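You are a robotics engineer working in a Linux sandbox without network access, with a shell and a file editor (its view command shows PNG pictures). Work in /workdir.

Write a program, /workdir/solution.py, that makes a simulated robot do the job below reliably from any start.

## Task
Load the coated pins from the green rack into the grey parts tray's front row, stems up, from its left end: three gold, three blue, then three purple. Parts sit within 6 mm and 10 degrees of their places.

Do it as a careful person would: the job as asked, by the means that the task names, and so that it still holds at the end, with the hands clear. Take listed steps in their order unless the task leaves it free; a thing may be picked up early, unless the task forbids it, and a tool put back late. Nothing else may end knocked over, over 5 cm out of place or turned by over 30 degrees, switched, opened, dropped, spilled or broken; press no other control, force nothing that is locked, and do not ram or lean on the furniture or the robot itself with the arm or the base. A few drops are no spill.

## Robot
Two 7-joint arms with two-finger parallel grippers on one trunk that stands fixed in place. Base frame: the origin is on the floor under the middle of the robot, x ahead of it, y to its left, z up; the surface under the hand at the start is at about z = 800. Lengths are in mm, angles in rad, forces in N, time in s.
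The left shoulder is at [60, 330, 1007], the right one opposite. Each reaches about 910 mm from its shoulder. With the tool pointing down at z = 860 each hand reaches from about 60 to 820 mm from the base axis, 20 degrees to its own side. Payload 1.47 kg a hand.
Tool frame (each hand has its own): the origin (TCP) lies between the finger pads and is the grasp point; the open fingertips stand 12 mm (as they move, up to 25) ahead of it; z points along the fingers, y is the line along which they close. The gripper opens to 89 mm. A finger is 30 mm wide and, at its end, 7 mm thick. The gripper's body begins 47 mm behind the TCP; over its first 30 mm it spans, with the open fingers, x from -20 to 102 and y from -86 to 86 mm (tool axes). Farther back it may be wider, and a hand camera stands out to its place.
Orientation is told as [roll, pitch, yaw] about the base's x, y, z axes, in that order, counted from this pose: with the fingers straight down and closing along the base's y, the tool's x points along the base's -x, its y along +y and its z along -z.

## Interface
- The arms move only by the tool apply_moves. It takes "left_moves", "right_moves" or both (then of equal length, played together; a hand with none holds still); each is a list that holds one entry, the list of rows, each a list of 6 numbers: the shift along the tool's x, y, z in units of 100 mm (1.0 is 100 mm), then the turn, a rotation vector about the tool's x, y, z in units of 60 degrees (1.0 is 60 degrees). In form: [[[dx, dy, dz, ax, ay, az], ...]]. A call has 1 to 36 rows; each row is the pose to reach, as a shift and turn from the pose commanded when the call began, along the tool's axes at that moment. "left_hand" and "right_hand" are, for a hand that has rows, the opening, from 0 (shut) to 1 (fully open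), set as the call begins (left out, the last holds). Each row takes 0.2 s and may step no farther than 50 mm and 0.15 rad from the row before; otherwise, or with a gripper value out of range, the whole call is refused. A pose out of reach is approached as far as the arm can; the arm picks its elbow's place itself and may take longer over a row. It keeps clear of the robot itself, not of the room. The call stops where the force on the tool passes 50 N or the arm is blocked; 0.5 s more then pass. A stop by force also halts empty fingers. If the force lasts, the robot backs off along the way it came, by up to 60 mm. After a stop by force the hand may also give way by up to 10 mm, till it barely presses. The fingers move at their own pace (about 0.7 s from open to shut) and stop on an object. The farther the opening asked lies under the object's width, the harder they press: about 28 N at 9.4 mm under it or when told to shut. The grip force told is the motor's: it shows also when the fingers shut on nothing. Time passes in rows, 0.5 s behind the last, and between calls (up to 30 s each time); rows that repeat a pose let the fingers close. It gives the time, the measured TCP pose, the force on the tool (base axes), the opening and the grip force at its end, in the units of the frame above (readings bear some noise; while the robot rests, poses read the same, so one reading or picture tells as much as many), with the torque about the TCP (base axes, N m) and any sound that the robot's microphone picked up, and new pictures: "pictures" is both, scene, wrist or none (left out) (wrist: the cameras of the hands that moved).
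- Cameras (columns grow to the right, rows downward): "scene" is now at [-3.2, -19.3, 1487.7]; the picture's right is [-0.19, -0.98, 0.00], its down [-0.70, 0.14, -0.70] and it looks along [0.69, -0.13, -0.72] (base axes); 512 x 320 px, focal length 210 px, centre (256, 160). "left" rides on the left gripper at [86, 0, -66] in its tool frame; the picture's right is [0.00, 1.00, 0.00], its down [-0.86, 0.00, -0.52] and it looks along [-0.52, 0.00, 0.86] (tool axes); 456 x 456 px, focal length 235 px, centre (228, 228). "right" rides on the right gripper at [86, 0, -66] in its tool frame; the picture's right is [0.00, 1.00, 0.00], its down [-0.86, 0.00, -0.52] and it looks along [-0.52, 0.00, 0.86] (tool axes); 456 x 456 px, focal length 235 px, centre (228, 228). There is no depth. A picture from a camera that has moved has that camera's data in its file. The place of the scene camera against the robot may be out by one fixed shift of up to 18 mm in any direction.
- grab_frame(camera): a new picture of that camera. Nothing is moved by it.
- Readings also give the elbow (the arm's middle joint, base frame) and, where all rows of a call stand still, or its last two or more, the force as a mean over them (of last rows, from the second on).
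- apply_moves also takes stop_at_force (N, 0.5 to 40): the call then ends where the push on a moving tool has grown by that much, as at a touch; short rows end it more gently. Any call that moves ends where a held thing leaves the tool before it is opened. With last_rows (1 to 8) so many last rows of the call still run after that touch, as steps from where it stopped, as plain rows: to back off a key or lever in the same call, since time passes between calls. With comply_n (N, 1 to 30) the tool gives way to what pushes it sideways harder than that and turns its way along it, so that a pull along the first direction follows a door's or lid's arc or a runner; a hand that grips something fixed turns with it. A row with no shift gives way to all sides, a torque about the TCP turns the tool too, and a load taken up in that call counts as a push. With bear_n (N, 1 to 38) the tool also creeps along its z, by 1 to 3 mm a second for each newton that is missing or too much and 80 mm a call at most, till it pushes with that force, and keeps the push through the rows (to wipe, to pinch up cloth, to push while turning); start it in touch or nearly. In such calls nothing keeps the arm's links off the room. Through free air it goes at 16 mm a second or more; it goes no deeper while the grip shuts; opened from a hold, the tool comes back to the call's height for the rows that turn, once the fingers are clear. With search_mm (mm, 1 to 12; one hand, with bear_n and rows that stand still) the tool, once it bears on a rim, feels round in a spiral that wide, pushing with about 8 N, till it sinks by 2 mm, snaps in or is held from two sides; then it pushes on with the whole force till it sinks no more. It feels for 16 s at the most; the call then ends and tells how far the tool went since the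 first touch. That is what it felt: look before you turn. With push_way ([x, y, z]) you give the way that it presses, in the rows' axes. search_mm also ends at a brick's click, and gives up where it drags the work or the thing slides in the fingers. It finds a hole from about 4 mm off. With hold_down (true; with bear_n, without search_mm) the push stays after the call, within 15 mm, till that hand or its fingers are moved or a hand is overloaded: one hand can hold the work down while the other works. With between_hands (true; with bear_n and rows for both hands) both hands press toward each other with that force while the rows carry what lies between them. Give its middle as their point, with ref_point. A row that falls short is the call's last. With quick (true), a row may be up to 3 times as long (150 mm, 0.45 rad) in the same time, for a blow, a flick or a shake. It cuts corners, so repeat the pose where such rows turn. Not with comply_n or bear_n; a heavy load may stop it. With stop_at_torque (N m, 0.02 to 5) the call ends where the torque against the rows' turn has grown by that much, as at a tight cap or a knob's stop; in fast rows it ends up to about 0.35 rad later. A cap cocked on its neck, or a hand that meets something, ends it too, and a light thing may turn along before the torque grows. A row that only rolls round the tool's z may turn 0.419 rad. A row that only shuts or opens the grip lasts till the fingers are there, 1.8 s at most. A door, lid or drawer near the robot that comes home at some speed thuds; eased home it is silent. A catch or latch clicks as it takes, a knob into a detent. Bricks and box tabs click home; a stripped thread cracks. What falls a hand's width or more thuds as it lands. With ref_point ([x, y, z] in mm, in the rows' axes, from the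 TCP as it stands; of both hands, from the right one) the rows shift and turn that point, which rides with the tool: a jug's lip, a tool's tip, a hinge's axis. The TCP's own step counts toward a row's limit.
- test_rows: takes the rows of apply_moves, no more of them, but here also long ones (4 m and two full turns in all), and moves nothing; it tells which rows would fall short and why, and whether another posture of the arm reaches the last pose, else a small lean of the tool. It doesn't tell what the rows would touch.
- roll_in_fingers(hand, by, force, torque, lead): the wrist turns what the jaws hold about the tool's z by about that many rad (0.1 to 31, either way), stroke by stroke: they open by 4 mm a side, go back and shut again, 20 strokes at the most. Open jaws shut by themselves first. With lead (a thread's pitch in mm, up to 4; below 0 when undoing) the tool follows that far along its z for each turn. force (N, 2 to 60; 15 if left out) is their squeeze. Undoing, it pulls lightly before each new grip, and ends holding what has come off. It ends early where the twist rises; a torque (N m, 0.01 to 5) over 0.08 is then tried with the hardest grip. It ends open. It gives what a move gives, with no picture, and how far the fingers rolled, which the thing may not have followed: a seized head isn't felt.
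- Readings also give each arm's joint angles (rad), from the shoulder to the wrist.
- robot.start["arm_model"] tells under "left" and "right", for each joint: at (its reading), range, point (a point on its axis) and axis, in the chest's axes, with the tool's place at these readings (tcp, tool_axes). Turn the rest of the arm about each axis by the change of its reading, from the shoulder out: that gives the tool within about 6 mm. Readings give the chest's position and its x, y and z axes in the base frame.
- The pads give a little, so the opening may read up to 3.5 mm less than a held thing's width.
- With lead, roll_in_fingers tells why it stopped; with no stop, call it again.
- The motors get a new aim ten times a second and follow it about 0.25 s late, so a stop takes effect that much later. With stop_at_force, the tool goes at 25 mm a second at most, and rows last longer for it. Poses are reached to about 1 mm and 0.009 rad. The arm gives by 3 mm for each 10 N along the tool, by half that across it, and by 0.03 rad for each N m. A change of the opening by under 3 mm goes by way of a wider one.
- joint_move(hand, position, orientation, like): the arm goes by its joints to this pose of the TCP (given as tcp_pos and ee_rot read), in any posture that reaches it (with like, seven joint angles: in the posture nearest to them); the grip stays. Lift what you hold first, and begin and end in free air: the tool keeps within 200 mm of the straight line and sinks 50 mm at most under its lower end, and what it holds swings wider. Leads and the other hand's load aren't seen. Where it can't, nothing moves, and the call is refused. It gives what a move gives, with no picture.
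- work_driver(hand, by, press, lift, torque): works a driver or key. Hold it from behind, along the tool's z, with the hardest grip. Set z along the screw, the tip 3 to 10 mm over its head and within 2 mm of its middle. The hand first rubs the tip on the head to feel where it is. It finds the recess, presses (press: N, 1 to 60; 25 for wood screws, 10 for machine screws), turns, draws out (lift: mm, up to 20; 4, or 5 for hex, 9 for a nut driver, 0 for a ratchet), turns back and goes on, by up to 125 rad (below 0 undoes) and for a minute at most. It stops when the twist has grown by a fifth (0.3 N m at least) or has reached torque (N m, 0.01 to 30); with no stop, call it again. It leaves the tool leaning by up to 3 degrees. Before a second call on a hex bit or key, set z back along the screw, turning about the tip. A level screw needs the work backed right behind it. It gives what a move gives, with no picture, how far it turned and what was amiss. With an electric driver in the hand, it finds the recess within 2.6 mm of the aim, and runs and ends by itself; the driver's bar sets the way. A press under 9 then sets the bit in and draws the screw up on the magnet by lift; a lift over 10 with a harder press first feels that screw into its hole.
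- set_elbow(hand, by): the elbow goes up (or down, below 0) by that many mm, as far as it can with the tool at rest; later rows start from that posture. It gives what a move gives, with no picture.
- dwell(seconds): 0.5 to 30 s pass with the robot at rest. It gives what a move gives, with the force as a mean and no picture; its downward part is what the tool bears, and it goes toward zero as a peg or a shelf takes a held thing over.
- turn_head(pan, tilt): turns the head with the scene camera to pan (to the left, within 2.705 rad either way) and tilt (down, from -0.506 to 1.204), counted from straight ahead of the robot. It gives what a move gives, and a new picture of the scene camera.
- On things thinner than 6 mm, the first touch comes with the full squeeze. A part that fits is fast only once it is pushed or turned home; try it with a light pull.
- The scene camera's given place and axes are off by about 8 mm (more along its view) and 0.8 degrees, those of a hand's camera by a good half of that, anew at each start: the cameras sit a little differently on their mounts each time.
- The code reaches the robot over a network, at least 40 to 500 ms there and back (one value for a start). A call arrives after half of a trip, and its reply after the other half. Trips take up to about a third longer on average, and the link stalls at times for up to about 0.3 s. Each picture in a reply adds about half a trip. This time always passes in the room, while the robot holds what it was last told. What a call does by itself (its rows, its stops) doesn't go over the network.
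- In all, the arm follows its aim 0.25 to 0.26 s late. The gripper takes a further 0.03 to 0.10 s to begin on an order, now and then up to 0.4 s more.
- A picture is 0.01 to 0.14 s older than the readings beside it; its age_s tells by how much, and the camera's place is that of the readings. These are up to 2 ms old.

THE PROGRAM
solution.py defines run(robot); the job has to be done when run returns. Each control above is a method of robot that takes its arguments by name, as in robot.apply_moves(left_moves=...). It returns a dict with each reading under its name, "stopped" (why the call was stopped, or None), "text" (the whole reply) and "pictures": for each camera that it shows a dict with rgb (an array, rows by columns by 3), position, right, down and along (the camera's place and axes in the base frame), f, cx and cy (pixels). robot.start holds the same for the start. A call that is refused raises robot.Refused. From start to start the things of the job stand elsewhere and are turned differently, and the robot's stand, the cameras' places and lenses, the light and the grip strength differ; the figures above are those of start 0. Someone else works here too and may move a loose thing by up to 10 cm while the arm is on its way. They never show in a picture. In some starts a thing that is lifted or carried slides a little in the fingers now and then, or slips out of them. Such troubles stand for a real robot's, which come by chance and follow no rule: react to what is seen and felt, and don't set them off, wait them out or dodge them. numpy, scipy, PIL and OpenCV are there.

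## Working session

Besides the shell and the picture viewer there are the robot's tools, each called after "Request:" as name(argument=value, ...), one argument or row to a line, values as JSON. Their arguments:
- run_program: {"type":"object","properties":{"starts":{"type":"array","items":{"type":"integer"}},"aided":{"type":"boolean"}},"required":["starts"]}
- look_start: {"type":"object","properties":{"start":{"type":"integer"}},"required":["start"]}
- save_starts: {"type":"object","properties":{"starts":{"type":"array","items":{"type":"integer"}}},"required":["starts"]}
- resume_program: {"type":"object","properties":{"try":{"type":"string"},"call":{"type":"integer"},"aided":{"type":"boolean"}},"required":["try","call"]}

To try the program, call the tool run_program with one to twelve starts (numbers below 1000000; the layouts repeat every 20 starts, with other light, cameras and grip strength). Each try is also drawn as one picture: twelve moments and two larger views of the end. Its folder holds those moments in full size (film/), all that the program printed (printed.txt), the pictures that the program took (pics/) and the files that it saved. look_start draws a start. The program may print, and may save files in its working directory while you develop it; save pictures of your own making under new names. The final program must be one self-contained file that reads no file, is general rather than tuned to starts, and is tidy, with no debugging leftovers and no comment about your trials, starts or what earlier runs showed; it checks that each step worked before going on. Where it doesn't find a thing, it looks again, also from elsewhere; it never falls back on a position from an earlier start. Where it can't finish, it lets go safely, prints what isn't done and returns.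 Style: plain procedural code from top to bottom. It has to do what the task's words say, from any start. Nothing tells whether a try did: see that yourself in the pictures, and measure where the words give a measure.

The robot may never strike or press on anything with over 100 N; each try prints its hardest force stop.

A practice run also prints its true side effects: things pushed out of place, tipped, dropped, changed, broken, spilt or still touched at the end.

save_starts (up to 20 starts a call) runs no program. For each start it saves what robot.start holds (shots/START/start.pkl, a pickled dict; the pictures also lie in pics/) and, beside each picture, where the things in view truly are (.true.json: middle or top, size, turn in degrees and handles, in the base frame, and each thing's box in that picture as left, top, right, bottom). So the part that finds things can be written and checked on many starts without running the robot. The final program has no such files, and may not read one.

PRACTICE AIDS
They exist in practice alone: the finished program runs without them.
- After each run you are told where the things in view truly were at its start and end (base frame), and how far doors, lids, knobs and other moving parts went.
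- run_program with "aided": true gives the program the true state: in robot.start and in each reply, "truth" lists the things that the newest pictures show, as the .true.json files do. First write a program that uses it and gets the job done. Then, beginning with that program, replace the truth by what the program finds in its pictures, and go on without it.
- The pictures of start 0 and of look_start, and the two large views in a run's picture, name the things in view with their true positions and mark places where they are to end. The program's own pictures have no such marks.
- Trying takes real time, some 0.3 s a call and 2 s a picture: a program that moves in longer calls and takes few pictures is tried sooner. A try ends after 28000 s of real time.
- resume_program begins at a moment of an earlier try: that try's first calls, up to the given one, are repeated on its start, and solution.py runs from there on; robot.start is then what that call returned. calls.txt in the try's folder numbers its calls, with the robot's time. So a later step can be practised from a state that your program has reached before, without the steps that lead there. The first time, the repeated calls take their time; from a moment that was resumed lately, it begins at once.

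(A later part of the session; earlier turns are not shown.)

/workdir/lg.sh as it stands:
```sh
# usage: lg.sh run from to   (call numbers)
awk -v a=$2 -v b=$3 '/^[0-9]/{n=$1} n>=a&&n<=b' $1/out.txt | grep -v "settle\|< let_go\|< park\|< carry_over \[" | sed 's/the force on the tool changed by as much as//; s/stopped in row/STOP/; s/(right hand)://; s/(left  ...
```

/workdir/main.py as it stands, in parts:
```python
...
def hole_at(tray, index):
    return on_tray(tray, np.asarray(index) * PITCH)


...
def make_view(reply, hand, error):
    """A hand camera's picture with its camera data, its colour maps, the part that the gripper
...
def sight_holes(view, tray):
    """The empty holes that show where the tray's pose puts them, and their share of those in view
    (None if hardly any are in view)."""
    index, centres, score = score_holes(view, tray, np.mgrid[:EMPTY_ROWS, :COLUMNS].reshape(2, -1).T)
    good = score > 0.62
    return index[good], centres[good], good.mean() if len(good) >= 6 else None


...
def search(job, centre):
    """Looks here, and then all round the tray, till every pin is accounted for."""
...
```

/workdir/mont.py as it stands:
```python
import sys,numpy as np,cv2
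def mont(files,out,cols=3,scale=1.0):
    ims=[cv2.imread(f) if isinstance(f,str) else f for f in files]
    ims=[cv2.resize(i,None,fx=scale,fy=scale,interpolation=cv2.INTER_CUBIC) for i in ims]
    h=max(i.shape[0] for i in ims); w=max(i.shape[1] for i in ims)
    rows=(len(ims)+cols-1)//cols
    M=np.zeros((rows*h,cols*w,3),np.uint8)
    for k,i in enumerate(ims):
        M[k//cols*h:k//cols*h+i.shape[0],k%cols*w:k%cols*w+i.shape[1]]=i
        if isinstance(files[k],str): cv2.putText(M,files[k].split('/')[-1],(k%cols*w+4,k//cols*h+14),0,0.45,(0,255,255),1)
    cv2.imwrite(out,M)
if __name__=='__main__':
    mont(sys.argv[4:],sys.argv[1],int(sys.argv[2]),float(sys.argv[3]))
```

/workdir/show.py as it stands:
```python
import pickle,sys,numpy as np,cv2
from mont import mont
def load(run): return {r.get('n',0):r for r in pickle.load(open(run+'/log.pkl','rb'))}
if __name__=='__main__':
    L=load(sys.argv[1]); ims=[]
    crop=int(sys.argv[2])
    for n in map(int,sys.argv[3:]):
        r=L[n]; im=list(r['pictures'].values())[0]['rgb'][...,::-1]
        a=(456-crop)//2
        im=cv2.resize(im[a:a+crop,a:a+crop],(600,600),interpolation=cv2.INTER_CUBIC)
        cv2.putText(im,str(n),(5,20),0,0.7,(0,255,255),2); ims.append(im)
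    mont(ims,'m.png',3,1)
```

Request:
run_program(
  starts=[20,21,22,23,24,25,26,27,28,29,30,31],
)

```text
start 20: the program ran to its end; ended at 359 s after 117 calls; force stops 0; side effects: none; picture: runs/013_start20/film.png
truly, at the start (base frame, mm): coated pin middle [612.0, 21.0, 840.0], turned -90.0 degrees; coated pin middle [544.0, 21.0, 840.0], turned -90.0 degrees; coated pin middle [680.0, 21.0, 840.0], turned -90.0 degrees; coated pin middle [578.0, 21.0, 840.0], turned -90.0 degrees; coated pin middle [646.0, 21.0, 840.0], turned -90.0 degrees; coated pin middle [544.0, -13.0, 840.0], turned -90.0 degrees; coated pin middle [578.0, -13.0, 840.0], turned -90.0 degrees; coated pin middle [646.0, -13.0, 840.0], turned -90.0 degrees; coated pin middle [612.0, -13.0, 840.0], turned -90.0 degrees; pin rack middle [615.0, 120.0, 812.0], turned -90.0 degrees; infeed rack middle [612.0, 4.0, 812.0], turned -90.0 degrees
truly, at the end (base frame, mm): coated pin middle [530.0, -161.0, 855.0], turned 0.0 degrees; coated pin middle [530.0, -141.0, 855.0], turned 0.0 degrees; coated pin middle [531.0, -182.0, 855.0], turned 0.0 degrees; coated pin middle [532.0, -223.0, 855.0], turned 0.0 degrees; coated pin middle [532.0, -243.0, 855.0], turned 0.0 degrees; coated pin middle [531.0, -202.0, 855.0], turned 0.0 degrees; coated pin middle [532.0, -263.0, 855.0], turned 0.0 degrees; coated pin middle [533.0, -303.0, 855.0], turned 0.0 degrees; coated pin middle [533.0, -283.0, 855.0], turned 0.0 degrees
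All nine pins are seen in their places.

start 21: the program ran to its end; ended at 327 s after 116 calls; force stops 0; side effects: none; picture: runs/013_start21/film.png
truly, at the start (base frame, mm): coated pin middle [612.0, 171.0, 840.0], turned -90.0 degrees; coated pin middle [544.0, 171.0, 840.0], turned -90.0 degrees; coated pin middle [680.0, 171.0, 840.0], turned -90.0 degrees; coated pin middle [578.0, 171.0, 840.0], turned -90.0 degrees; coated pin middle [646.0, 171.0, 840.0], turned -90.0 degrees; coated pin middle [544.0, 137.0, 840.0], turned -90.0 degrees; coated pin middle [578.0, 137.0, 840.0], turned -90.0 degrees; coated pin middle [646.0, 137.0, 840.0], turned -90.0 degrees; coated pin middle [612.0, 137.0, 840.0], turned -90.0 degrees; infeed rack middle [612.0, 154.0, 812.0], turned -90.0 degrees; pin rack middle [615.0, 270.0, 812.0], turned -90.0 degrees
truly, at the end (base frame, mm): coated pin middle [532.0, -11.0, 855.0], turned 180.0 degrees; coated pin middle [531.0, 8.0, 855.0], turned 180.0 degrees; coated pin middle [532.0, -32.0, 855.0], turned -180.0 degrees; coated pin middle [533.0, -72.0, 855.0], turned -180.0 degrees; coated pin middle [533.0, -94.0, 855.0], turned -180.0 degrees; coated pin middle [531.0, -53.0, 855.0], turned 180.0 degrees; coated pin middle [534.0, -113.0, 855.0], turned 180.0 degrees; coated pin middle [534.0, -155.0, 855.0], turned 180.0 degrees; coated pin middle [534.0, -133.0, 855.0], turned 180.0 degrees; pin rack middle [615.0, 270.0, 812.0], turned -90.0 degrees
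All nine pins are seen in their places.

start 22: the program ran to its end; ended at 339 s after 117 calls; force stops 0; side effects: none; picture: runs/013_start22/film.png
truly, at the start (base frame, mm): coated pin middle [662.0, 71.0, 840.0], turned -90.0 degrees; coated pin middle [594.0, 71.0, 840.0], turned -90.0 degrees; coated pin middle [730.0, 71.0, 840.0], turned -90.0 degrees; coated pin middle [628.0, 71.0, 840.0], turned -90.0 degrees; coated pin middle [696.0, 71.0, 840.0], turned -90.0 degrees; coated pin middle [594.0, 37.0, 840.0], turned -90.0 degrees; coated pin middle [628.0, 37.0, 840.0], turned -90.0 degrees; coated pin middle [696.0, 37.0, 840.0], turned -90.0 degrees; coated pin middle [662.0, 37.0, 840.0], turned -90.0 degrees; pin rack middle [665.0, 170.0, 812.0], turned -90.0 degrees; infeed rack middle [662.0, 54.0, 812.0], turned -90.0 degrees
truly, at the end (base frame, mm): coated pin middle [581.0, -112.0, 855.0], turned 0.0 degrees; coated pin middle [580.0, -92.0, 855.0], turned 0.0 degrees; coated pin middle [581.0, -133.0, 855.0], turned 0.0 degrees; coated pin middle [582.0, -173.0, 855.0], turned 0.0 degrees; coated pin middle [582.0, -194.0, 855.0], turned 0.0 degrees; coated pin middle [581.0, -153.0, 855.0], turned 0.0 degrees; coated pin middle [582.0, -214.0, 855.0], turned 0.0 degrees; coated pin middle [583.0, -255.0, 855.0], turned 0.0 degrees; coated pin middle [583.0, -234.0, 855.0], turned 0.0 degrees
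All nine pins are seen in their places.

start 23: the program ran to its end; ended at 362 s after 116 calls; force stops 0; side effects: none; picture: runs/013_start23/film.png
truly, at the start (base frame, mm): coated pin middle [662.0, 171.0, 840.0], turned -90.0 degrees; coated pin middle [594.0, 171.0, 840.0], turned -90.0 degrees; coated pin middle [730.0, 171.0, 840.0], turned -90.0 degrees; coated pin middle [628.0, 171.0, 840.0], turned -90.0 degrees; coated pin middle [696.0, 171.0, 840.0], turned -90.0 degrees; coated pin middle [594.0, 137.0, 840.0], turned -90.0 degrees; coated pin middle [628.0, 137.0, 840.0], turned -90.0 degrees; coated pin middle [696.0, 137.0, 840.0], turned -90.0 degrees; coated pin middle [662.0, 137.0, 840.0], turned -90.0 degrees; parts tray middle [710.0, -106.0, 820.0], turned -89.0 degrees
truly, at the end (base frame, mm): coated pin middle [580.0, -12.0, 855.0], turned 179.0 degrees; coated pin middle [581.0, 9.0, 855.0], turned -180.0 degrees; coated pin middle [582.0, -32.0, 855.0], turned 180.0 degrees; coated pin middle [582.0, -73.0, 855.0], turned 180.0 degrees; coated pin middle [583.0, -94.0, 855.0], turned -180.0 degrees; coated pin middle [582.0, -53.0, 855.0], turned -180.0 degrees; coated pin middle [584.0, -113.0, 855.0], turned -180.0 degrees; coated pin middle [584.0, -154.0, 855.0], turned 180.0 degrees; coated pin middle [584.0, -133.0, 855.0], turned 180.0 degrees
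All nine pins are seen in their places.

start 24: the program ran to its end; ended at 499 s after 186 calls; force stops 0; side effects: none; picture: runs/013_start24/film.png
truly, at the start (base frame, mm): coated pin middle [612.0, 21.0, 840.0], turned -90.0 degrees; coated pin middle [544.0, 21.0, 840.0], turned -90.0 degrees; coated pin middle [680.0, 21.0, 840.0], turned -90.0 degrees; coated pin middle [578.0, 21.0, 840.0], turned -90.0 degrees; coated pin middle [646.0, 21.0, 840.0], turned -90.0 degrees; coated pin middle [544.0, -13.0, 840.0], turned -90.0 degrees; coated pin middle [578.0, -13.0, 840.0], turned -90.0 degrees; coated pin middle [646.0, -13.0, 840.0], turned -90.0 degrees; coated pin middle [612.0, -13.0, 840.0], turned -90.0 degrees; pin rack middle [615.0, 120.0, 812.0], turned -90.0 degrees; infeed rack middle [612.0, 4.0, 812.0], turned -90.0 degrees; parts tray middle [660.0, -256.0, 820.0], turned -89.0 degrees
truly, at the end (base frame, mm): coated pin middle [532.0, -163.0, 855.0], turned 0.0 degrees; coated pin middle [531.0, -142.0, 855.0], turned 0.0 degrees; coated pin middle [532.0, -183.0, 855.0], turned 0.0 degrees; coated pin middle [533.0, -224.0, 855.0], turned 0.0 degrees; coated pin middle [533.0, -244.0, 855.0], turned 0.0 degrees; coated pin middle [532.0, -203.0, 855.0], turned 9.0 degrees; coated pin middle [534.0, -264.0, 855.0], turned 7.0 degrees; coated pin middle [534.0, -305.0, 855.0], turned 14.0 degrees; coated pin middle [534.0, -284.0, 855.0], turned 0.0 degrees
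All nine pins are seen in their places.

start 25: the program ran to its end; ended at 335 s after 116 calls; force stops 0; side effects: none; picture: runs/013_start25/film.png
truly, at the start (base frame, mm): coated pin middle [612.0, 171.0, 840.0], turned -90.0 degrees; coated pin middle [544.0, 171.0, 840.0], turned -90.0 degrees; coated pin middle [680.0, 171.0, 840.0], turned -90.0 degrees; coated pin middle [578.0, 171.0, 840.0], turned -90.0 degrees; coated pin middle [646.0, 171.0, 840.0], turned -90.0 degrees; coated pin middle [544.0, 137.0, 840.0], turned -90.0 degrees; coated pin middle [578.0, 137.0, 840.0], turned -90.0 degrees; coated pin middle [646.0, 137.0, 840.0], turned -90.0 degrees; coated pin middle [612.0, 137.0, 840.0], turned -90.0 degrees; pin rack middle [615.0, 270.0, 812.0], turned -90.0 degrees; infeed rack middle [612.0, 154.0, 812.0], turned -90.0 degrees; parts tray middle [660.0, -106.0, 820.0], turned -89.0 degrees
truly, at the end (base frame, mm): coated pin middle [532.0, -11.0, 855.0], turned 180.0 degrees; coated pin middle [531.0, 9.0, 855.0], turned 179.0 degrees; coated pin middle [532.0, -32.0, 855.0], turned 180.0 degrees; coated pin middle [533.0, -72.0, 855.0], turned 179.0 degrees; coated pin middle [533.0, -93.0, 855.0], turned -180.0 degrees; coated pin middle [532.0, -52.0, 855.0], turned -180.0 degrees; coated pin middle [534.0, -113.0, 855.0], turned 179.0 degrees; coated pin middle [534.0, -154.0, 855.0], turned 180.0 degrees; coated pin middle [534.0, -133.0, 855.0], turned 180.0 degrees; pin rack middle [615.0, 270.0, 812.0], turned -90.0 degrees
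All nine pins are seen in their places.

start 26: the program ran to its end; ended at 1018 s after 369 calls; force stops 0; side effects: none; picture: runs/013_start26/film.png
truly, at the start (base frame, mm): coated pin middle [662.0, 71.0, 840.0], turned -90.0 degrees; coated pin middle [594.0, 71.0, 840.0], turned -90.0 degrees; coated pin middle [730.0, 71.0, 840.0], turned -90.0 degrees; coated pin middle [628.0, 71.0, 840.0], turned -90.0 degrees; coated pin middle [696.0, 71.0, 840.0], turned -90.0 degrees; coated pin middle [594.0, 37.0, 840.0], turned -90.0 degrees; coated pin middle [628.0, 37.0, 840.0], turned -90.0 degrees; coated pin middle [696.0, 37.0, 840.0], turned -90.0 degrees; coated pin middle [662.0, 37.0, 840.0], turned -90.0 degrees; parts tray middle [710.0, -206.0, 820.0], turned -89.0 degrees
truly, at the end (base frame, mm): coated pin middle [582.0, -112.0, 855.0], turned -1.0 degrees; coated pin middle [581.0, -92.0, 855.0], turned 0.0 degrees; coated pin middle [582.0, -133.0, 855.0], turned 10.0 degrees; coated pin middle [583.0, -174.0, 855.0], turned 0.0 degrees; coated pin middle [583.0, -193.0, 855.0], turned 2.0 degrees; coated pin middle [583.0, -153.0, 855.0], turned 0.0 degrees; coated pin middle [584.0, -214.0, 855.0], turned 0.0 degrees; coated pin middle [584.0, -255.0, 855.0], turned 13.0 degrees; coated pin middle [583.0, -234.0, 855.0], turned -1.0 degrees
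All nine pins are seen in their places.

start 27: the program ran to its end; ended at 339 s after 116 calls; force stops 0; side effects: none; picture: runs/013_start27/film.png
truly, at the start (base frame, mm): coated pin middle [662.0, 171.0, 840.0], turned -90.0 degrees; coated pin middle [594.0, 171.0, 840.0], turned -90.0 degrees; coated pin middle [730.0, 171.0, 840.0], turned -90.0 degrees; coated pin middle [628.0, 171.0, 840.0], turned -90.0 degrees; coated pin middle [696.0, 171.0, 840.0], turned -90.0 degrees; coated pin middle [594.0, 137.0, 840.0], turned -90.0 degrees; coated pin middle [628.0, 137.0, 840.0], turned -90.0 degrees; coated pin middle [696.0, 137.0, 840.0], turned -90.0 degrees; coated pin middle [662.0, 137.0, 840.0], turned -90.0 degrees; pin rack middle [665.0, 270.0, 812.0], turned -90.0 degrees; infeed rack middle [662.0, 154.0, 812.0], turned -90.0 degrees
truly, at the end (base frame, mm): coated pin middle [582.0, -12.0, 855.0], turned -180.0 degrees; coated pin middle [581.0, 8.0, 855.0], turned -180.0 degrees; coated pin middle [582.0, -32.0, 855.0], turned 180.0 degrees; coated pin middle [583.0, -73.0, 855.0], turned 180.0 degrees; coated pin middle [583.0, -93.0, 855.0], turned 180.0 degrees; coated pin middle [582.0, -52.0, 855.0], turned 180.0 degrees; coated pin middle [584.0, -114.0, 855.0], turned -180.0 degrees; coated pin middle [584.0, -154.0, 855.0], turned 180.0 degrees; coated pin middle [584.0, -134.0, 855.0], turned 180.0 degrees
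All nine pins are seen in their places.

start 28: the program ran to its end; ended at 399 s after 122 calls; force stops 0; side effects: none; picture: runs/013_start28/film.png
truly, at the start (base frame, mm): coated pin middle [612.0, 21.0, 840.0], turned -90.0 degrees; coated pin middle [544.0, 21.0, 840.0], turned -90.0 degrees; coated pin middle [680.0, 21.0, 840.0], turned -90.0 degrees; coated pin middle [578.0, 21.0, 840.0], turned -90.0 degrees; coated pin middle [646.0, 21.0, 840.0], turned -90.0 degrees; coated pin middle [544.0, -13.0, 840.0], turned -90.0 degrees; coated pin middle [578.0, -13.0, 840.0], turned -90.0 degrees; coated pin middle [646.0, -13.0, 840.0], turned -90.0 degrees; coated pin middle [612.0, -13.0, 840.0], turned -90.0 degrees; parts tray middle [660.0, -256.0, 820.0], turned -89.0 degrees; infeed rack middle [612.0, 4.0, 812.0], turned -90.0 degrees; steel pin middle [722.0, -159.0, 855.0], turned 4.0 degrees; steel pin middle [722.0, -179.0, 855.0], turned 41.0 degrees; scorched pin middle [722.0, -138.0, 855.0], turned -33.0 degrees; steel pin middle [723.0, -199.0, 855.0], turned 78.0 degrees; steel pin middle [723.0, -220.0, 855.0], turned 115.0 degrees
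truly, at the end (base frame, mm): coated pin middle [532.0, -162.0, 855.0], turned 0.0 degrees; coated pin middle [531.0, -142.0, 855.0], turned 0.0 degrees; coated pin middle [531.0, -182.0, 855.0], turned 0.0 degrees; coated pin middle [533.0, -223.0, 855.0], turned 0.0 degrees; coated pin middle [532.0, -244.0, 855.0], turned 0.0 degrees; coated pin middle [532.0, -203.0, 855.0], turned 0.0 degrees; coated pin middle [533.0, -264.0, 855.0], turned 0.0 degrees; coated pin middle [533.0, -304.0, 855.0], turned 0.0 degrees; coated pin middle [534.0, -284.0, 855.0], turned 1.0 degrees
All nine pins are seen in their places.

start 29: the program ran to its end; ended at 1055 s after 304 calls; force stops 0; side effects: none; picture: runs/013_start29/film.png
truly, at the start (base frame, mm): coated pin middle [612.0, 171.0, 840.0], turned -90.0 degrees; coated pin middle [544.0, 171.0, 840.0], turned -90.0 degrees; coated pin middle [680.0, 171.0, 840.0], turned -90.0 degrees; coated pin middle [578.0, 171.0, 840.0], turned -90.0 degrees; coated pin middle [646.0, 171.0, 840.0], turned -90.0 degrees; coated pin middle [544.0, 137.0, 840.0], turned -90.0 degrees; coated pin middle [578.0, 137.0, 840.0], turned -90.0 degrees; coated pin middle [646.0, 137.0, 840.0], turned -90.0 degrees; coated pin middle [612.0, 137.0, 840.0], turned -90.0 degrees; parts tray middle [660.0, -106.0, 820.0], turned -89.0 degrees; infeed rack middle [612.0, 154.0, 812.0], turned -90.0 degrees; pin rack middle [615.0, 270.0, 812.0], turned -90.0 degrees; steel pin middle [723.0, -69.0, 855.0], turned 115.0 degrees; steel pin middle [723.0, -90.0, 855.0], turned 152.0 degrees; steel pin middle [723.0, -49.0, 855.0], turned 78.0 degrees; steel pin middle [724.0, -110.0, 855.0], turned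 -171.0 degrees
truly, at the end (base frame, mm): coated pin middle [531.0, -12.0, 855.0], turned -169.0 degrees; coated pin middle [530.0, 9.0, 855.0], turned 147.0 degrees; coated pin middle [531.0, -33.0, 855.0], turned -168.0 degrees; coated pin middle [532.0, -72.0, 855.0], turned 180.0 degrees; coated pin middle [532.0, -94.0, 855.0], turned -166.0 degrees; coated pin middle [532.0, -53.0, 855.0], turned -170.0 degrees; coated pin middle [533.0, -114.0, 855.0], turned 180.0 degrees; coated pin middle [533.0, -154.0, 855.0], turned 165.0 degrees; coated pin middle [533.0, -134.0, 855.0], turned -180.0 degrees; pin rack middle [615.0, 270.0, 812.0], turned -90.0 degrees
All nine pins are seen in their places.

start 30: the program ran to its end; ended at 404 s after 127 calls; force stops 0; side effects: none; picture: runs/013_start30/film.png
truly, at the start (base frame, mm): coated pin middle [662.0, 71.0, 840.0], turned -90.0 degrees; coated pin middle [594.0, 71.0, 840.0], turned -90.0 degrees; coated pin middle [730.0, 71.0, 840.0], turned -90.0 degrees; coated pin middle [628.0, 71.0, 840.0], turned -90.0 degrees; coated pin middle [696.0, 71.0, 840.0], turned -90.0 degrees; coated pin middle [594.0, 37.0, 840.0], turned -90.0 degrees; coated pin middle [628.0, 37.0, 840.0], turned -90.0 degrees; coated pin middle [696.0, 37.0, 840.0], turned -90.0 degrees; coated pin middle [662.0, 37.0, 840.0], turned -90.0 degrees; pin rack middle [665.0, 170.0, 812.0], turned -90.0 degrees; infeed rack middle [662.0, 54.0, 812.0], turned -90.0 degrees
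truly, at the end (base frame, mm): coated pin middle [581.0, -111.0, 855.0], turned 0.0 degrees; coated pin middle [581.0, -91.0, 855.0], turned 0.0 degrees; coated pin middle [581.0, -132.0, 855.0], turned 0.0 degrees; coated pin middle [581.0, -172.0, 855.0], turned 1.0 degrees; coated pin middle [583.0, -193.0, 855.0], turned 0.0 degrees; coated pin middle [581.0, -152.0, 855.0], turned 0.0 degrees; coated pin middle [582.0, -213.0, 855.0], turned 0.0 degrees; coated pin middle [584.0, -253.0, 855.0], turned 0.0 degrees; coated pin middle [583.0, -233.0, 855.0], turned 0.0 degrees
All nine pins are seen in their places.

start 31: the program ran to its end; ended at 352 s after 116 calls; force stops 0; side effects: none; picture: runs/013_start31/film.png
truly, at the start (base frame, mm): coated pin middle [662.0, 171.0, 840.0], turned -90.0 degrees; coated pin middle [594.0, 171.0, 840.0], turned -90.0 degrees; coated pin middle [730.0, 171.0, 840.0], turned -90.0 degrees; coated pin middle [628.0, 171.0, 840.0], turned -90.0 degrees; coated pin middle [696.0, 171.0, 840.0], turned -90.0 degrees; coated pin middle [594.0, 137.0, 840.0], turned -90.0 degrees; coated pin middle [628.0, 137.0, 840.0], turned -90.0 degrees; coated pin middle [696.0, 137.0, 840.0], turned -90.0 degrees; coated pin middle [662.0, 137.0, 840.0], turned -90.0 degrees; parts tray middle [710.0, -106.0, 820.0], turned -89.0 degrees; infeed rack middle [662.0, 154.0, 812.0], turned -90.0 degrees
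truly, at the end (base frame, mm): coated pin middle [582.0, -12.0, 855.0], turned -180.0 degrees; coated pin middle [581.0, 8.0, 855.0], turned -180.0 degrees; coated pin middle [582.0, -32.0, 855.0], turned -180.0 degrees; coated pin middle [583.0, -73.0, 855.0], turned 180.0 degrees; coated pin middle [583.0, -93.0, 855.0], turned 180.0 degrees; coated pin middle [583.0, -53.0, 855.0], turned -180.0 degrees; coated pin middle [584.0, -114.0, 855.0], turned -180.0 degrees; coated pin middle [583.0, -155.0, 855.0], turned 180.0 degrees; coated pin middle [584.0, -134.0, 855.0], turned -180.0 degrees
All nine pins are seen in their places.
```

```bash
cd /workdir && python3 sm.py 013
```

```text
013_start20 117 
013_start21 116 
013_start22 117 
013_start23 116 
013_start24 186 w w w w w w w w w seatX98 lay102 putX102 nostray w
013_start25 116 
013_start26 369 w w w w w w w w w w w w w seatX109 lay113 putX113 g[426.2,-92.2,806.9][100.0,0.8,-0.0]0.81 STOP127:nd): the arm was blocked (forearm on something o  STOP128:d): the arm was blocked (forearm on something ou  STOP129:d): the arm was blocked (forearm on something ou  lay133 putX133 g[403.2,-35.0,806.9][100.0,-0.7,-0.0]0.77 STOP147:nd): the arm was blocked (forearm on something o  STOP148:d): the arm was blocked (forearm on something ou  STOP149:d): the arm was blocked (forearm on something ou  lay153 putX153 g[404.1,-34.0,806.2][100.0,-0.2,-0.0]0.80 plan(31.3,r,(0 4)) w putX176 nostray w w w w w w w w w seatX303 lay307 putX307 p[437.6,-98.8,806.5][98.1,-19.5,-0.0]0.80 plan(23.85,r,(0 10)) w w w w putX345 nostray
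013_start27 116 
013_start28 122 w
013_start29 304 lay27 putX27 nostray lay50 putX50 nostray lay73 putX73 nostray 
   87 SLIP [456.8, 6.8, 964.3] g[359.7,36.9,805.5][-71.9,69.5,-0.0]0.90 plan(52.06,l,None) lay107 putX107 g[358.2,62.0,805.4][100.0,-0.8,-0.0]0.87 lay141 putX141 nostray lay175 putX175 nostray lay198 putX198 nostray
013_start30 127 plan(13.58,r,(0 2)) w w
013_start31 116 
```

View /workdir/runs/013_start29/film.png

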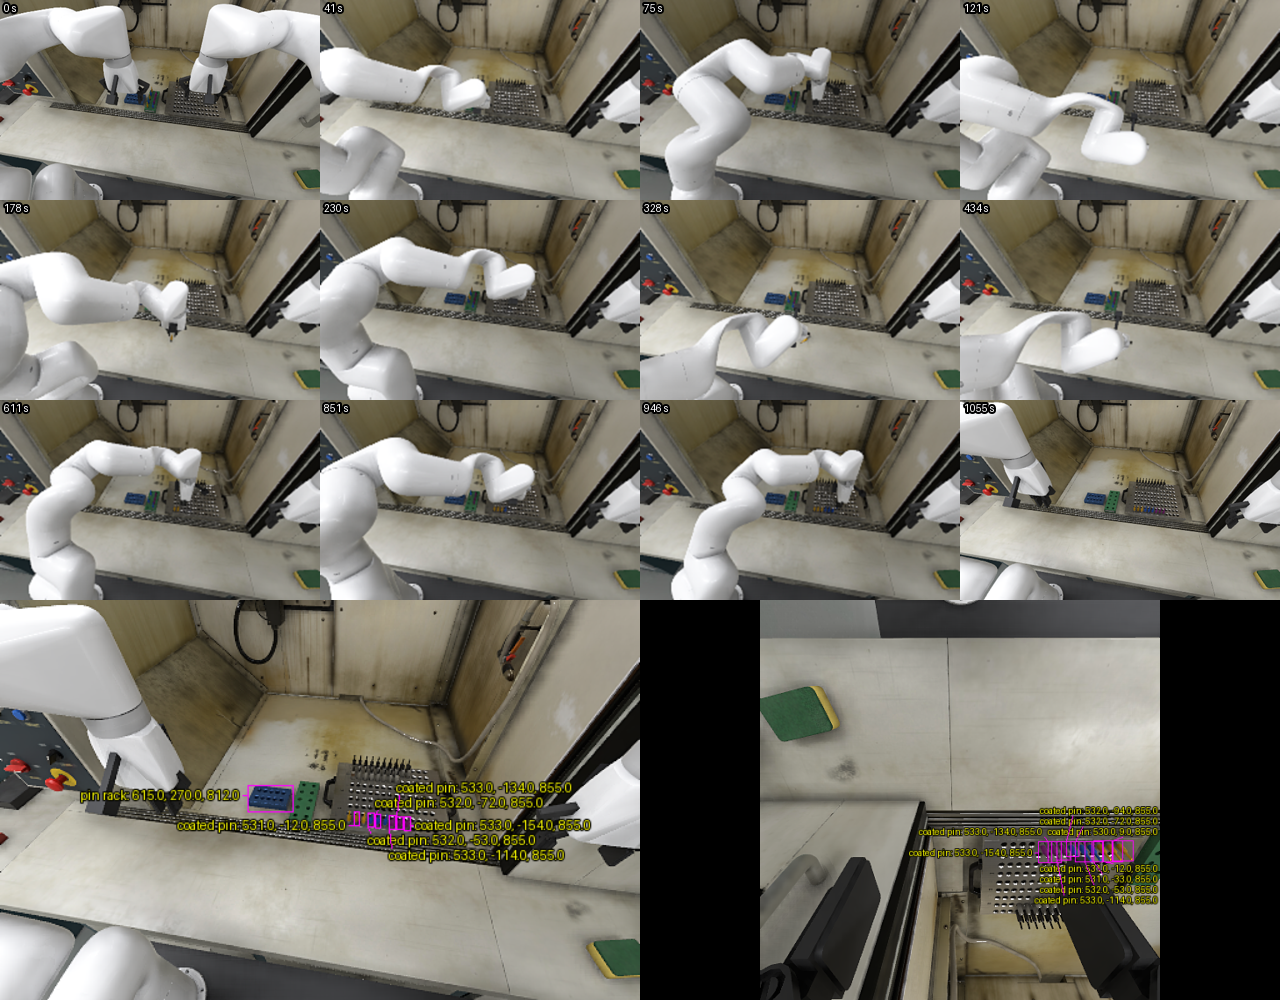

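```bash
cd /workdir && sh lg.sh runs/013_start29 9 40 330
```

```text
9 survey_rack l t 33.9 [528.1,100.5,1010.4] F [-0.7,0.1,0.7] op 19.9 0.1  
10 survey_rack/survey l t 36.2 [534.2,152.5,939.7] F [0.1,0.2,0.6] op 19.9 0.1  
11 survey_rack/survey l t 38.4 [475.5,223.8,935.9] F [-0.7,-0.2,-0.9] op 19.9 0.0  
12 survey_rack/survey l t 41.1 [473.5,82.3,935.5] F [0.7,0.1,0.1] op 19.9 0.1  
  < survey g[679.4,171.3,840.3]0.95 g[611.4,171.4,840.6]0.94 g[543.4,171.4,840.5]0.92 b[645.5,171.3,840.4]0.98 b[577.3,171.2,841.0]0.97 b[543.5,137.7,840.4]0.95 p[645.4,137.3,840.4]0.86 p[611.4,137.2,840.6]0.84 p[577.4,137.3,840.6]0.83
  < survey_rack (True ((611.08 153.54 35.0 85.0 1.57) (614.08 269.54 63.0 38.0 1.57)))
  < next_plan {cost=1.3 hand=left place=0 foot=[-2.0,0.0,44.0] tcp=[545.4,171.4,852.0] attitude=(180 0) goal={cost=0.0 hole=(0 0) tcp=[530.5,6.9,867.2] attitude=(90 0.0)}}
14 take l t 52.4 [545.7,172.1,906.9] F [0.1,-0.6,-0.7] op 19.9 0.1  
15 take l t 56.4 [546.4,172.2,851.7] F [0.0,0.7,0.0] op 19.9 0.1  
16 take l t 57.8 [546.3,171.9,851.9] F [0.0,-0.5,0.8] op 11.9 23.9  
17 take l t 59.8 [546.1,172.1,873.6] F [0.6,-0.5,-0.5] op 11.9 23.9  
  < take (True {colour=gold width=12.0 foot=[-2.9,0.0,43.6] axis=[-0.0,-0.0,-1.0]})
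18 seat/carry_over l t 64.7 [531.8,6.4,928.2] F [-0.5,0.6,0.1] op 11.9 24.5  
19 carry_over/locate_tray l t 69.3 [500.0,-61.4,990.5] F [0.3,-0.4,-0.2] op 11.9 24.8  
  < locate_tray (True [530.5,8.7,840.2] 1.0)
20 seat/carry_over l t 74.7 [530.1,5.4,929.4] F [0.2,0.3,0.2] op 11.9 23.6  
21 carry_over/locate_tray l t 79.3 [500.5,-60.2,990.2] F [0.3,0.8,-0.2] op 11.9 23.6  
  < locate_tray (True [530.3,8.7,840.2] 1.01)
22 seat/carry_over l t 84.7 [528.8,5.7,929.5] F [-0.5,0.1,0.1] op 11.9 23.7  
23 carry_over/locate_tray l t 89.4 [500.0,-61.5,990.7] F [0.1,-0.1,-0.7] op 11.9 24.0  
  < locate_tray (True [530.4,9.0,840.2] 1.0)
  < carry_over None
  < seat False
24 put/lay_down l t 92.9 [361.5,6.9,872.9] F [1.3,0.5,-0.4] op 11.9 24.1  
25 put/lay_down l t 95.6 [360.6,6.3,843.9] F [-0.2,0.9,1.5] op 11.9 23.9 STOP 10    
26 lay_down/let_go l t 97.0 [360.5,6.1,843.9] F [-0.4,-0.1,-0.9] op 19.5 0.2  
27 lay_down/let_go l t 99.0 [360.2,6.5,893.6] F [-0.6,0.4,0.1] op 19.5 0.0  
  < lay_down [360.6,6.3,843.9]
  < put (False 0.83)
28 locate_tray l t 101.6 [500.1,-60.7,990.9] F [0.5,0.0,-0.1] op 19.5 0.0  
  < locate_tray (True [530.5,8.6,840.2] 1.0)
29 survey_rack l t 104.7 [526.4,98.6,1010.5] F [0.5,0.0,0.3] op 19.5 0.0  
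30 survey_rack/survey l t 107.0 [534.9,155.1,939.6] F [0.2,-0.7,0.3] op 19.5 0.0  
31 survey_rack/survey l t 109.2 [475.5,224.4,934.1] F [1.0,-0.3,0.2] op 19.5 0.1  
32 survey_rack/survey l t 111.9 [475.0,83.1,935.5] F [-0.1,0.6,0.1] op 19.5 0.0  
  < survey g[679.3,171.3,840.5]0.95 g[611.4,171.4,840.7]0.93 b[645.3,171.4,840.5]0.97 b[577.3,171.3,841.2]0.97 b[543.6,137.8,840.6]0.95 p[645.2,137.4,840.5]0.85 p[611.4,137.4,840.7]0.84 p[577.4,137.4,840.6]0.81
  < survey_rack (True ((611.47 154.07 35.0 85.0 1.57) (614.47 270.07 63.0 38.0 1.57)))
33 search/survey l t 120.9 [282.7,7.8,938.5] F [0.1,0.3,-0.2] op 19.5 0.1  
34 search/survey l t 123.1 [226.8,76.5,935.1] F [0.1,0.1,0.2] op 19.5 0.1  
35 search/survey l t 125.7 [224.0,-64.0,936.0] F [-0.4,1.2,-0.5] op 19.5 0.0  
  < survey g[679.3,171.3,840.5]0.95 g[611.4,171.4,840.7]0.93 b[645.3,171.4,840.5]0.97 b[577.3,171.3,841.2]0.97 b[543.6,137.8,840.6]0.95 p[645.2,137.4,840.5]0.85 p[611.4,137.4,840.7]0.84 p[577.4,137.4,840.6]0.81 g[357.3,6.4,831.9]0.92
  < search None
  < next_plan {cost=1.0 hand=left place=0 foot=[0.0,0.0,44.0] tcp=[357.3,6.4,843.4] attitude=(180 0) goal={cost=0.0 hole=(0 0) tcp=[530.5,8.6,867.2] attitude=(90 -0.0)}}
37 take l t 130.7 [358.3,6.8,897.2] F [-0.4,-0.3,0.5] op 19.5 0.0  
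38 take l t 134.7 [357.0,5.6,844.0] F [0.8,-0.3,-0.5] op 19.5 0.0  
39 take l t 136.1 [357.0,5.9,843.8] F [0.7,0.0,-0.1] op 11.8 23.9  
40 take l t 138.1 [356.4,5.8,865.8] F [-0.6,0.4,-0.5] op 11.8 23.8  
  < take (True {colour=gold width=12.0 foot=[0.1,-0.0,44.5] axis=[0.0,-0.0,-1.0]})
```

```bash
cd /workdir && sh lg.sh runs/013_start24 9 60 250
```

```text
9 calibrate r t 38.4 [602.8,-233.2,942.0] F [0.5,0.8,0.3] op 19.6 0.0  
  < calibrate (True [532.5,-141.4,841.4] {right=[2.7,0.0,-7.1,2.3,-0.5,10.6]})
10 survey_rack r t 44.1 [530.8,-51.1,1011.2] F [-1.1,-0.2,0.0] op 19.6 0.0  
11 survey_rack/survey r t 46.1 [536.3,1.8,940.8] F [0.2,0.4,0.2] op 19.6 0.0  
12 survey_rack/survey r t 48.1 [474.9,73.7,935.0] F [0.1,-0.3,0.8] op 19.6 0.1  
13 survey_rack/survey r t 50.4 [474.0,-68.2,934.8] F [-0.5,-0.1,0.6] op 19.6 0.1  
  < survey g[545.3,20.8,841.6]0.89 g[612.9,20.4,843.0]0.91 g[680.7,20.1,842.7]0.91 b[646.9,20.3,842.4]0.95 b[579.0,20.6,843.1]0.94 b[545.0,-13.1,842.1]0.92 p[646.5,-13.7,842.6]0.82 p[578.9,-13.5,842.3]0.78 p[612.8,-13.6,842.5]0.81
  < survey_rack (True ((612.8 2.6 35.0 85.0 1.57) (615.8 118.6 63.0 38.0 1.57)))
  < next_plan {cost=1.25 hand=right place=0 foot=[-2.0,0.0,44.0] tcp=[547.3,20.8,853.1] attitude=(180 0) goal={cost=0.0 hole=(0 0) tcp=[532.5,-139.4,868.4] attitude=(90 -0.0)}}
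15 take r t 61.2 [549.2,21.8,908.6] F [0.1,0.3,-0.8] op 19.6 0.0  
16 take r t 64.9 [546.4,20.7,852.9] F [0.0,0.0,-0.3] op 19.6 0.1  
17 take r t 66.1 [546.5,20.9,853.2] F [-0.6,-0.1,-0.4] op 12.2 24.7  
18 take r t 68.0 [546.4,21.1,875.0] F [0.5,-0.6,-0.7] op 12.2 25.0  
  < take (True {colour=gold width=12.0 foot=[-1.2,-0.0,43.8] axis=[0.0,0.0,-1.0]})
19 seat/carry_over r t 72.6 [533.3,-139.5,931.7] F [0.0,-0.2,-0.7] op 12.2 25.1  
20 put/seat r t 75.4 [532.3,-140.8,891.8] F [0.1,-0.6,-0.2] op 12.2 24.9  
21 put/seat r t 77.9 [532.6,-140.8,883.1] F [-1.3,0.1,0.6] op 12.2 24.7 STOP 9    
22 seat/walled_in r t 78.9 [532.1,-141.2,885.7] F [0.3,-0.1,-0.9] op 12.2 24.8  
23 seat/walled_in r t 80.8 [535.2,-141.3,885.4] F [-0.4,0.1,-0.3] op 12.2 25.5  
  < walled_in False
24 put/seat r t 81.8 [535.1,-141.3,893.5] F [0.5,-0.5,-0.2] op 12.2 24.7  
25 put/seat r t 83.0 [532.0,-140.3,892.1] F [0.0,-0.2,0.2] op 12.2 25.0  
26 put/seat r t 85.5 [532.2,-140.0,882.8] F [-2.7,1.4,1.6] op 12.2 24.3 STOP 9    
27 seat/walled_in r t 86.5 [532.5,-141.9,885.2] F [-0.2,0.0,0.2] op 12.2 24.8  
28 seat/walled_in r t 88.5 [536.3,-142.6,885.2] F [0.2,-0.2,-0.4] op 12.2 25.1  
  < walled_in False
29 put/seat r t 89.6 [535.8,-143.3,892.9] F [0.4,-0.6,-0.5] op 12.2 24.6  
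30 put/seat r t 91.0 [531.2,-140.0,892.4] F [-0.1,0.1,0.0] op 12.2 24.9  
31 put/seat r t 94.5 [531.2,-139.7,868.1] F [-0.1,-0.2,2.4] op 12.2 24.4  
  < seat True
32 put/let_go r t 95.7 [530.9,-140.1,866.6] F [0.7,0.5,-0.1] op 19.6 0.1  
33 put/let_go r t 97.5 [531.3,-139.3,915.4] F [0.0,-0.5,0.4] op 19.6 0.0  
34 put r t 101.5 [412.3,-141.2,933.4] F [-0.8,-0.6,-0.2] op 19.6 0.1  
  < put (True 0.77)
  < next_plan {cost=1.4 hand=right place=1 foot=[4.0,0.0,44.0] tcp=[608.9,20.4,854.5] attitude=(180 0) goal={cost=0.0 hole=(0 1) tcp=[532.7,-165.7,868.4] attitude=(90 -0.0)}}
36 take r t 105.6 [609.4,21.6,908.7] F [0.5,0.4,0.4] op 19.6 0.1  
37 take r t 109.3 [608.5,19.7,853.3] F [-0.7,-0.4,-0.7] op 19.6 0.0  
38 take r t 110.6 [608.4,20.1,853.5] F [0.3,-0.2,0.5] op 11.7 25.2  
39 take r t 112.4 [608.2,19.2,875.2] F [0.0,-0.7,-0.7] op 11.7 24.4  
  < take (True {colour=gold width=12.0 foot=[4.8,-0.0,43.4] axis=[-0.0,0.0,-1.0]})
40 seat/carry_over r t 117.0 [531.7,-165.8,928.7] F [-0.9,0.2,-1.4] op 11.7 24.8  
41 put/seat r t 119.8 [533.2,-167.2,892.0] F [0.7,-0.8,-0.2] op 11.7 24.8  
42 put/seat r t 123.3 [532.2,-165.9,868.3] F [-4.3,-0.8,3.7] op 11.7 24.9  
  < seat True
43 put/let_go r t 125.0 [532.2,-166.0,868.3] F [0.2,0.1,0.1] op 19.5 0.0  
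44 put/let_go r t 126.8 [531.7,-166.3,918.2] F [-0.4,0.0,-0.1] op 19.5 0.0  
45 put r t 130.8 [411.3,-161.8,933.8] F [0.6,0.0,0.1] op 19.5 0.1  
  < put (True 0.78)
  < next_plan {cost=7.96 hand=right place=2 foot=[-0.5,0.0,46.2] tcp=[674.8,20.1,856.0] attitude=(180 8) goal={cost=0.48 hole=(0 2) tcp=[533.0,-188.0,870.3] attitude=(90 8.0)}}
47 take r t 135.4 [674.4,18.8,911.5] F [-0.1,-1.0,0.8] op 19.5 0.1  
48 take r t 139.1 [675.5,20.7,855.4] F [-0.3,0.0,-0.2] op 19.5 0.0  
49 take r t 140.3 [675.5,20.6,855.6] F [1.2,0.5,-0.6] op 11.9 24.6  
50 take r t 142.2 [675.6,20.5,877.6] F [0.4,-0.1,-0.6] op 11.9 25.2  
  < take (True {colour=gold width=12.0 foot=[-0.6,0.0,46.2] axis=[0.1,-0.0,-1.0]})
51 seat/carry_over r t 146.6 [534.7,-186.6,933.1] F [-0.2,0.4,0.1] op 11.9 24.3  
52 put/seat r t 149.4 [532.3,-188.5,893.4] F [0.0,0.5,-1.1] op 11.9 25.2  
53 put/seat r t 152.9 [532.4,-187.7,870.5] F [-2.1,0.9,3.4] op 11.9 25.2  
  < seat True
54 put/let_go r t 154.5 [532.3,-187.7,870.5] F [0.0,1.0,-0.8] op 19.3 0.0  
55 put/let_go r t 156.3 [531.9,-187.6,919.8] F [0.3,0.1,-0.7] op 19.3 0.0  
56 put r t 160.4 [411.1,-181.8,933.7] F [-0.3,-0.6,0.4] op 19.3 0.0  
  < put (True 0.78)
  < next_plan {cost=1.4 hand=right place=3 foot=[4.0,0.0,44.0] tcp=[541.0,-13.1,853.6] attitude=(180 0) goal={cost=0.0 hole=(0 3) tcp=[533.2,-206.4,868.4] attitude=(90 -0.0)}}
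58 take r t 164.2 [540.9,-14.3,907.0] F [0.0,0.4,-0.5] op 19.3 0.1  
59 take r t 168.0 [541.1,-13.0,853.2] F [-0.7,0.1,-0.2] op 19.3 0.1  
60 take r t 169.3 [541.2,-13.0,853.4] F [-0.5,-0.3,1.0] op 11.9 24.7  
```

```bash
cd /workdir && cat > t_off.py <<'E'
import sys,re,numpy as np
from main import *
from show import load
def state(run):
    t=open(run+'/out.txt').read()
    m=re.search(r'< calibrate \(True (\[.*?\]) \{(\w+)=(\[.*?\])',t)
    return np.r_[eval(m[1]),np.radians(1)],m[2],np.array(eval(m[3]))
if __name__=='__main__':
  for run in sys.argv[1:]:
    L=load(run); tray,hand,err=state(run); print(run,tray,err)
    k=0
    for n,r in L.items():
        if n and r['pictures'] and hand in r['pictures'] and (r['tag'].endswith('carry_over') or r['tag'].endswith('calibrate')):
            v=make_view(r,hand,err); idx,c,sh=sight_holes(v,tray)
            off=c-hole_at(tray,idx)
            print(n,r['tag'][-10:],len(idx),None if sh is None else round(sh,2),np.median(off,0).round(2)[:2] if len(idx) else '',off.std(0).round(2)[:2] if len(idx) else '',round(v['f'],1),r['pictures'][hand].get('age_s'))
            k+=1
            if k>9: break
E
python3 t_off.py runs/013_start29 runs/013_start24 runs/013_start26 runs/013_start20
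```

```text
runs/013_start29 [5.30500000e+02 8.90000000e+00 8.40200000e+02 1.74532925e-02] [-3.  -0.2 -8.1 -1.2  8.1 -3.3]
4 calibrate 56 0.77 [-0.01 -0.02] [0.1  0.11] 234.9 0.031
5 calibrate 23 0.43 [-0.14 -0.01] [0.09 0.08] 234.9 0.02
6 calibrate 13 0.22 [ 0.03 -0.05] [0.07 0.08] 234.9 0.035
7 calibrate 28 0.5 [0.04 0.03] [0.12 0.07] 234.9 0.023
8 calibrate 29 0.55 [-0.04 -0.15] [0.09 0.13] 234.9 0.015
18 carry_over 14 0.44 [ 0.1  -0.14] [0.07 0.08] 234.9 0.016
20 carry_over 13 0.38 [-0.01 -0.18] [0.08 0.07] 234.9 0.016
22 carry_over 13 0.41 [-0.16 -0.14] [0.07 0.07] 234.9 0.019
41 carry_over 11 0.39 [-0.02 -0.24] [0.06 0.06] 234.9 0.038
43 carry_over 13 0.45 [-0.05 -0.4 ] [0.06 0.06] 234.9 0.019
runs/013_start24 [ 5.32500000e+02 -1.41400000e+02  8.41400000e+02  1.74532925e-02] [ 2.7  0.  -7.1  2.3 -0.5 10.6]
5 calibrate 74 1.0 [-0.68 -0.44] [0.37 0.37] 234.9 0.035
6 calibrate 55 1.0 [-0.51 -0.31] [0.38 0.2 ] 234.9 0.039
7 calibrate 60 1.0 [-0.46 -0.47] [0.34 0.24] 234.9 0.047
8 calibrate 39 1.0 [-0.25 -0.42] [0.23 0.24] 234.9 0.039
9 calibrate 46 0.98 [-0.52 -0.39] [0.36 0.29] 234.9 0.047
19 carry_over 17 1.0 [-0.36 -0.66] [0.25 0.37] 234.9 0.05
40 carry_over 18 0.9 [-0.35 -0.58] [0.18 0.26] 234.9 0.038
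51 carry_over 29 0.91 [-0.55 -0.82] [0.24 0.27] 234.9 0.031
62 carry_over 29 0.88 [-0.27 -0.68] [0.26 0.27] 234.9 0.049
116 carry_over 30 0.88 [-0.42 -0.76] [0.28 0.27] 234.9 0.027
runs/013_start26 [ 5.82800000e+02 -9.13000000e+01  8.40800000e+02  1.74532925e-02] [-5.5 -3.1  4.5  0.2  4.5  3.8]
5 calibrate 74 1.0 [-0.52 -0.4 ] [0.28 0.24] 234.9 0.095
6 calibrate 57 1.0 [-0.4  -0.32] [0.29 0.18] 234.9 0.121
7 calibrate 59 1.0 [-0.38 -0.3 ] [0.25 0.21] 234.9 0.096
8 calibrate 40 1.0 [-0.16 -0.39] [0.16 0.18] 234.9 0.115
9 calibrate 51 1.0 [-0.28 -0.27] [0.34 0.26] 234.9 0.107
19 carry_over 13 1.0 [-0.53 -0.61] [0.22 0.31] 234.9 0.097
40 carry_over 20 0.77 [-1.36 -1.15] [0.13 0.19] 234.9 0.105
42 carry_over 22 0.88 [-0.41 -1.47] [0.15 0.21] 234.9 0.115
73 carry_over 30 1.0 [-0.08 -0.34] [0.34 0.24] 234.9 0.098
127 carry_over 13 1.0 [0.87 0.02] [0.21 0.22] 234.9 0.094
runs/013_start20 [ 5.29900000e+02 -1.41500000e+02  8.40500000e+02  1.74532925e-02] [ 1.4  1.3  3.7 -0.7  3.5 -2.4]
5 calibrate 71 1.0 [-0.25 -0.22] [0.17 0.15] 234.9 0.042
6 calibrate 58 1.0 [-0.14 -0.2 ] [0.2  0.09] 234.9 0.042
7 calibrate 58 1.0 [-0.09 -0.22] [0.16 0.12] 234.9 0.03
8 calibrate 40 1.0 [-0.01 -0.14] [0.1  0.07] 234.9 0.024
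9 calibrate 46 1.0 [-0.07 -0.18] [0.16 0.09] 234.9 0.022
19 carry_over 13 1.0 [-0.05 -0.34] [0.18 0.21] 234.9 0.019
30 carry_over 16 0.73 [-0.26  0.02] [0.16 0.21] 234.9 0.018
41 carry_over 26 0.84 [-0.09 -0.37] [0.14 0.12] 234.9 0.045
52 carry_over 23 0.82 [-0.19 -0.16] [0.14 0.13] 234.9 0.04
63 carry_over 26 0.84 [ 0.08 -0.2 ] [0.15 0.17] 234.9 0.032
```

```bash
cd /workdir && python3 show.py runs/013_start29 456 18 19 5
```

```text
(no output)
```

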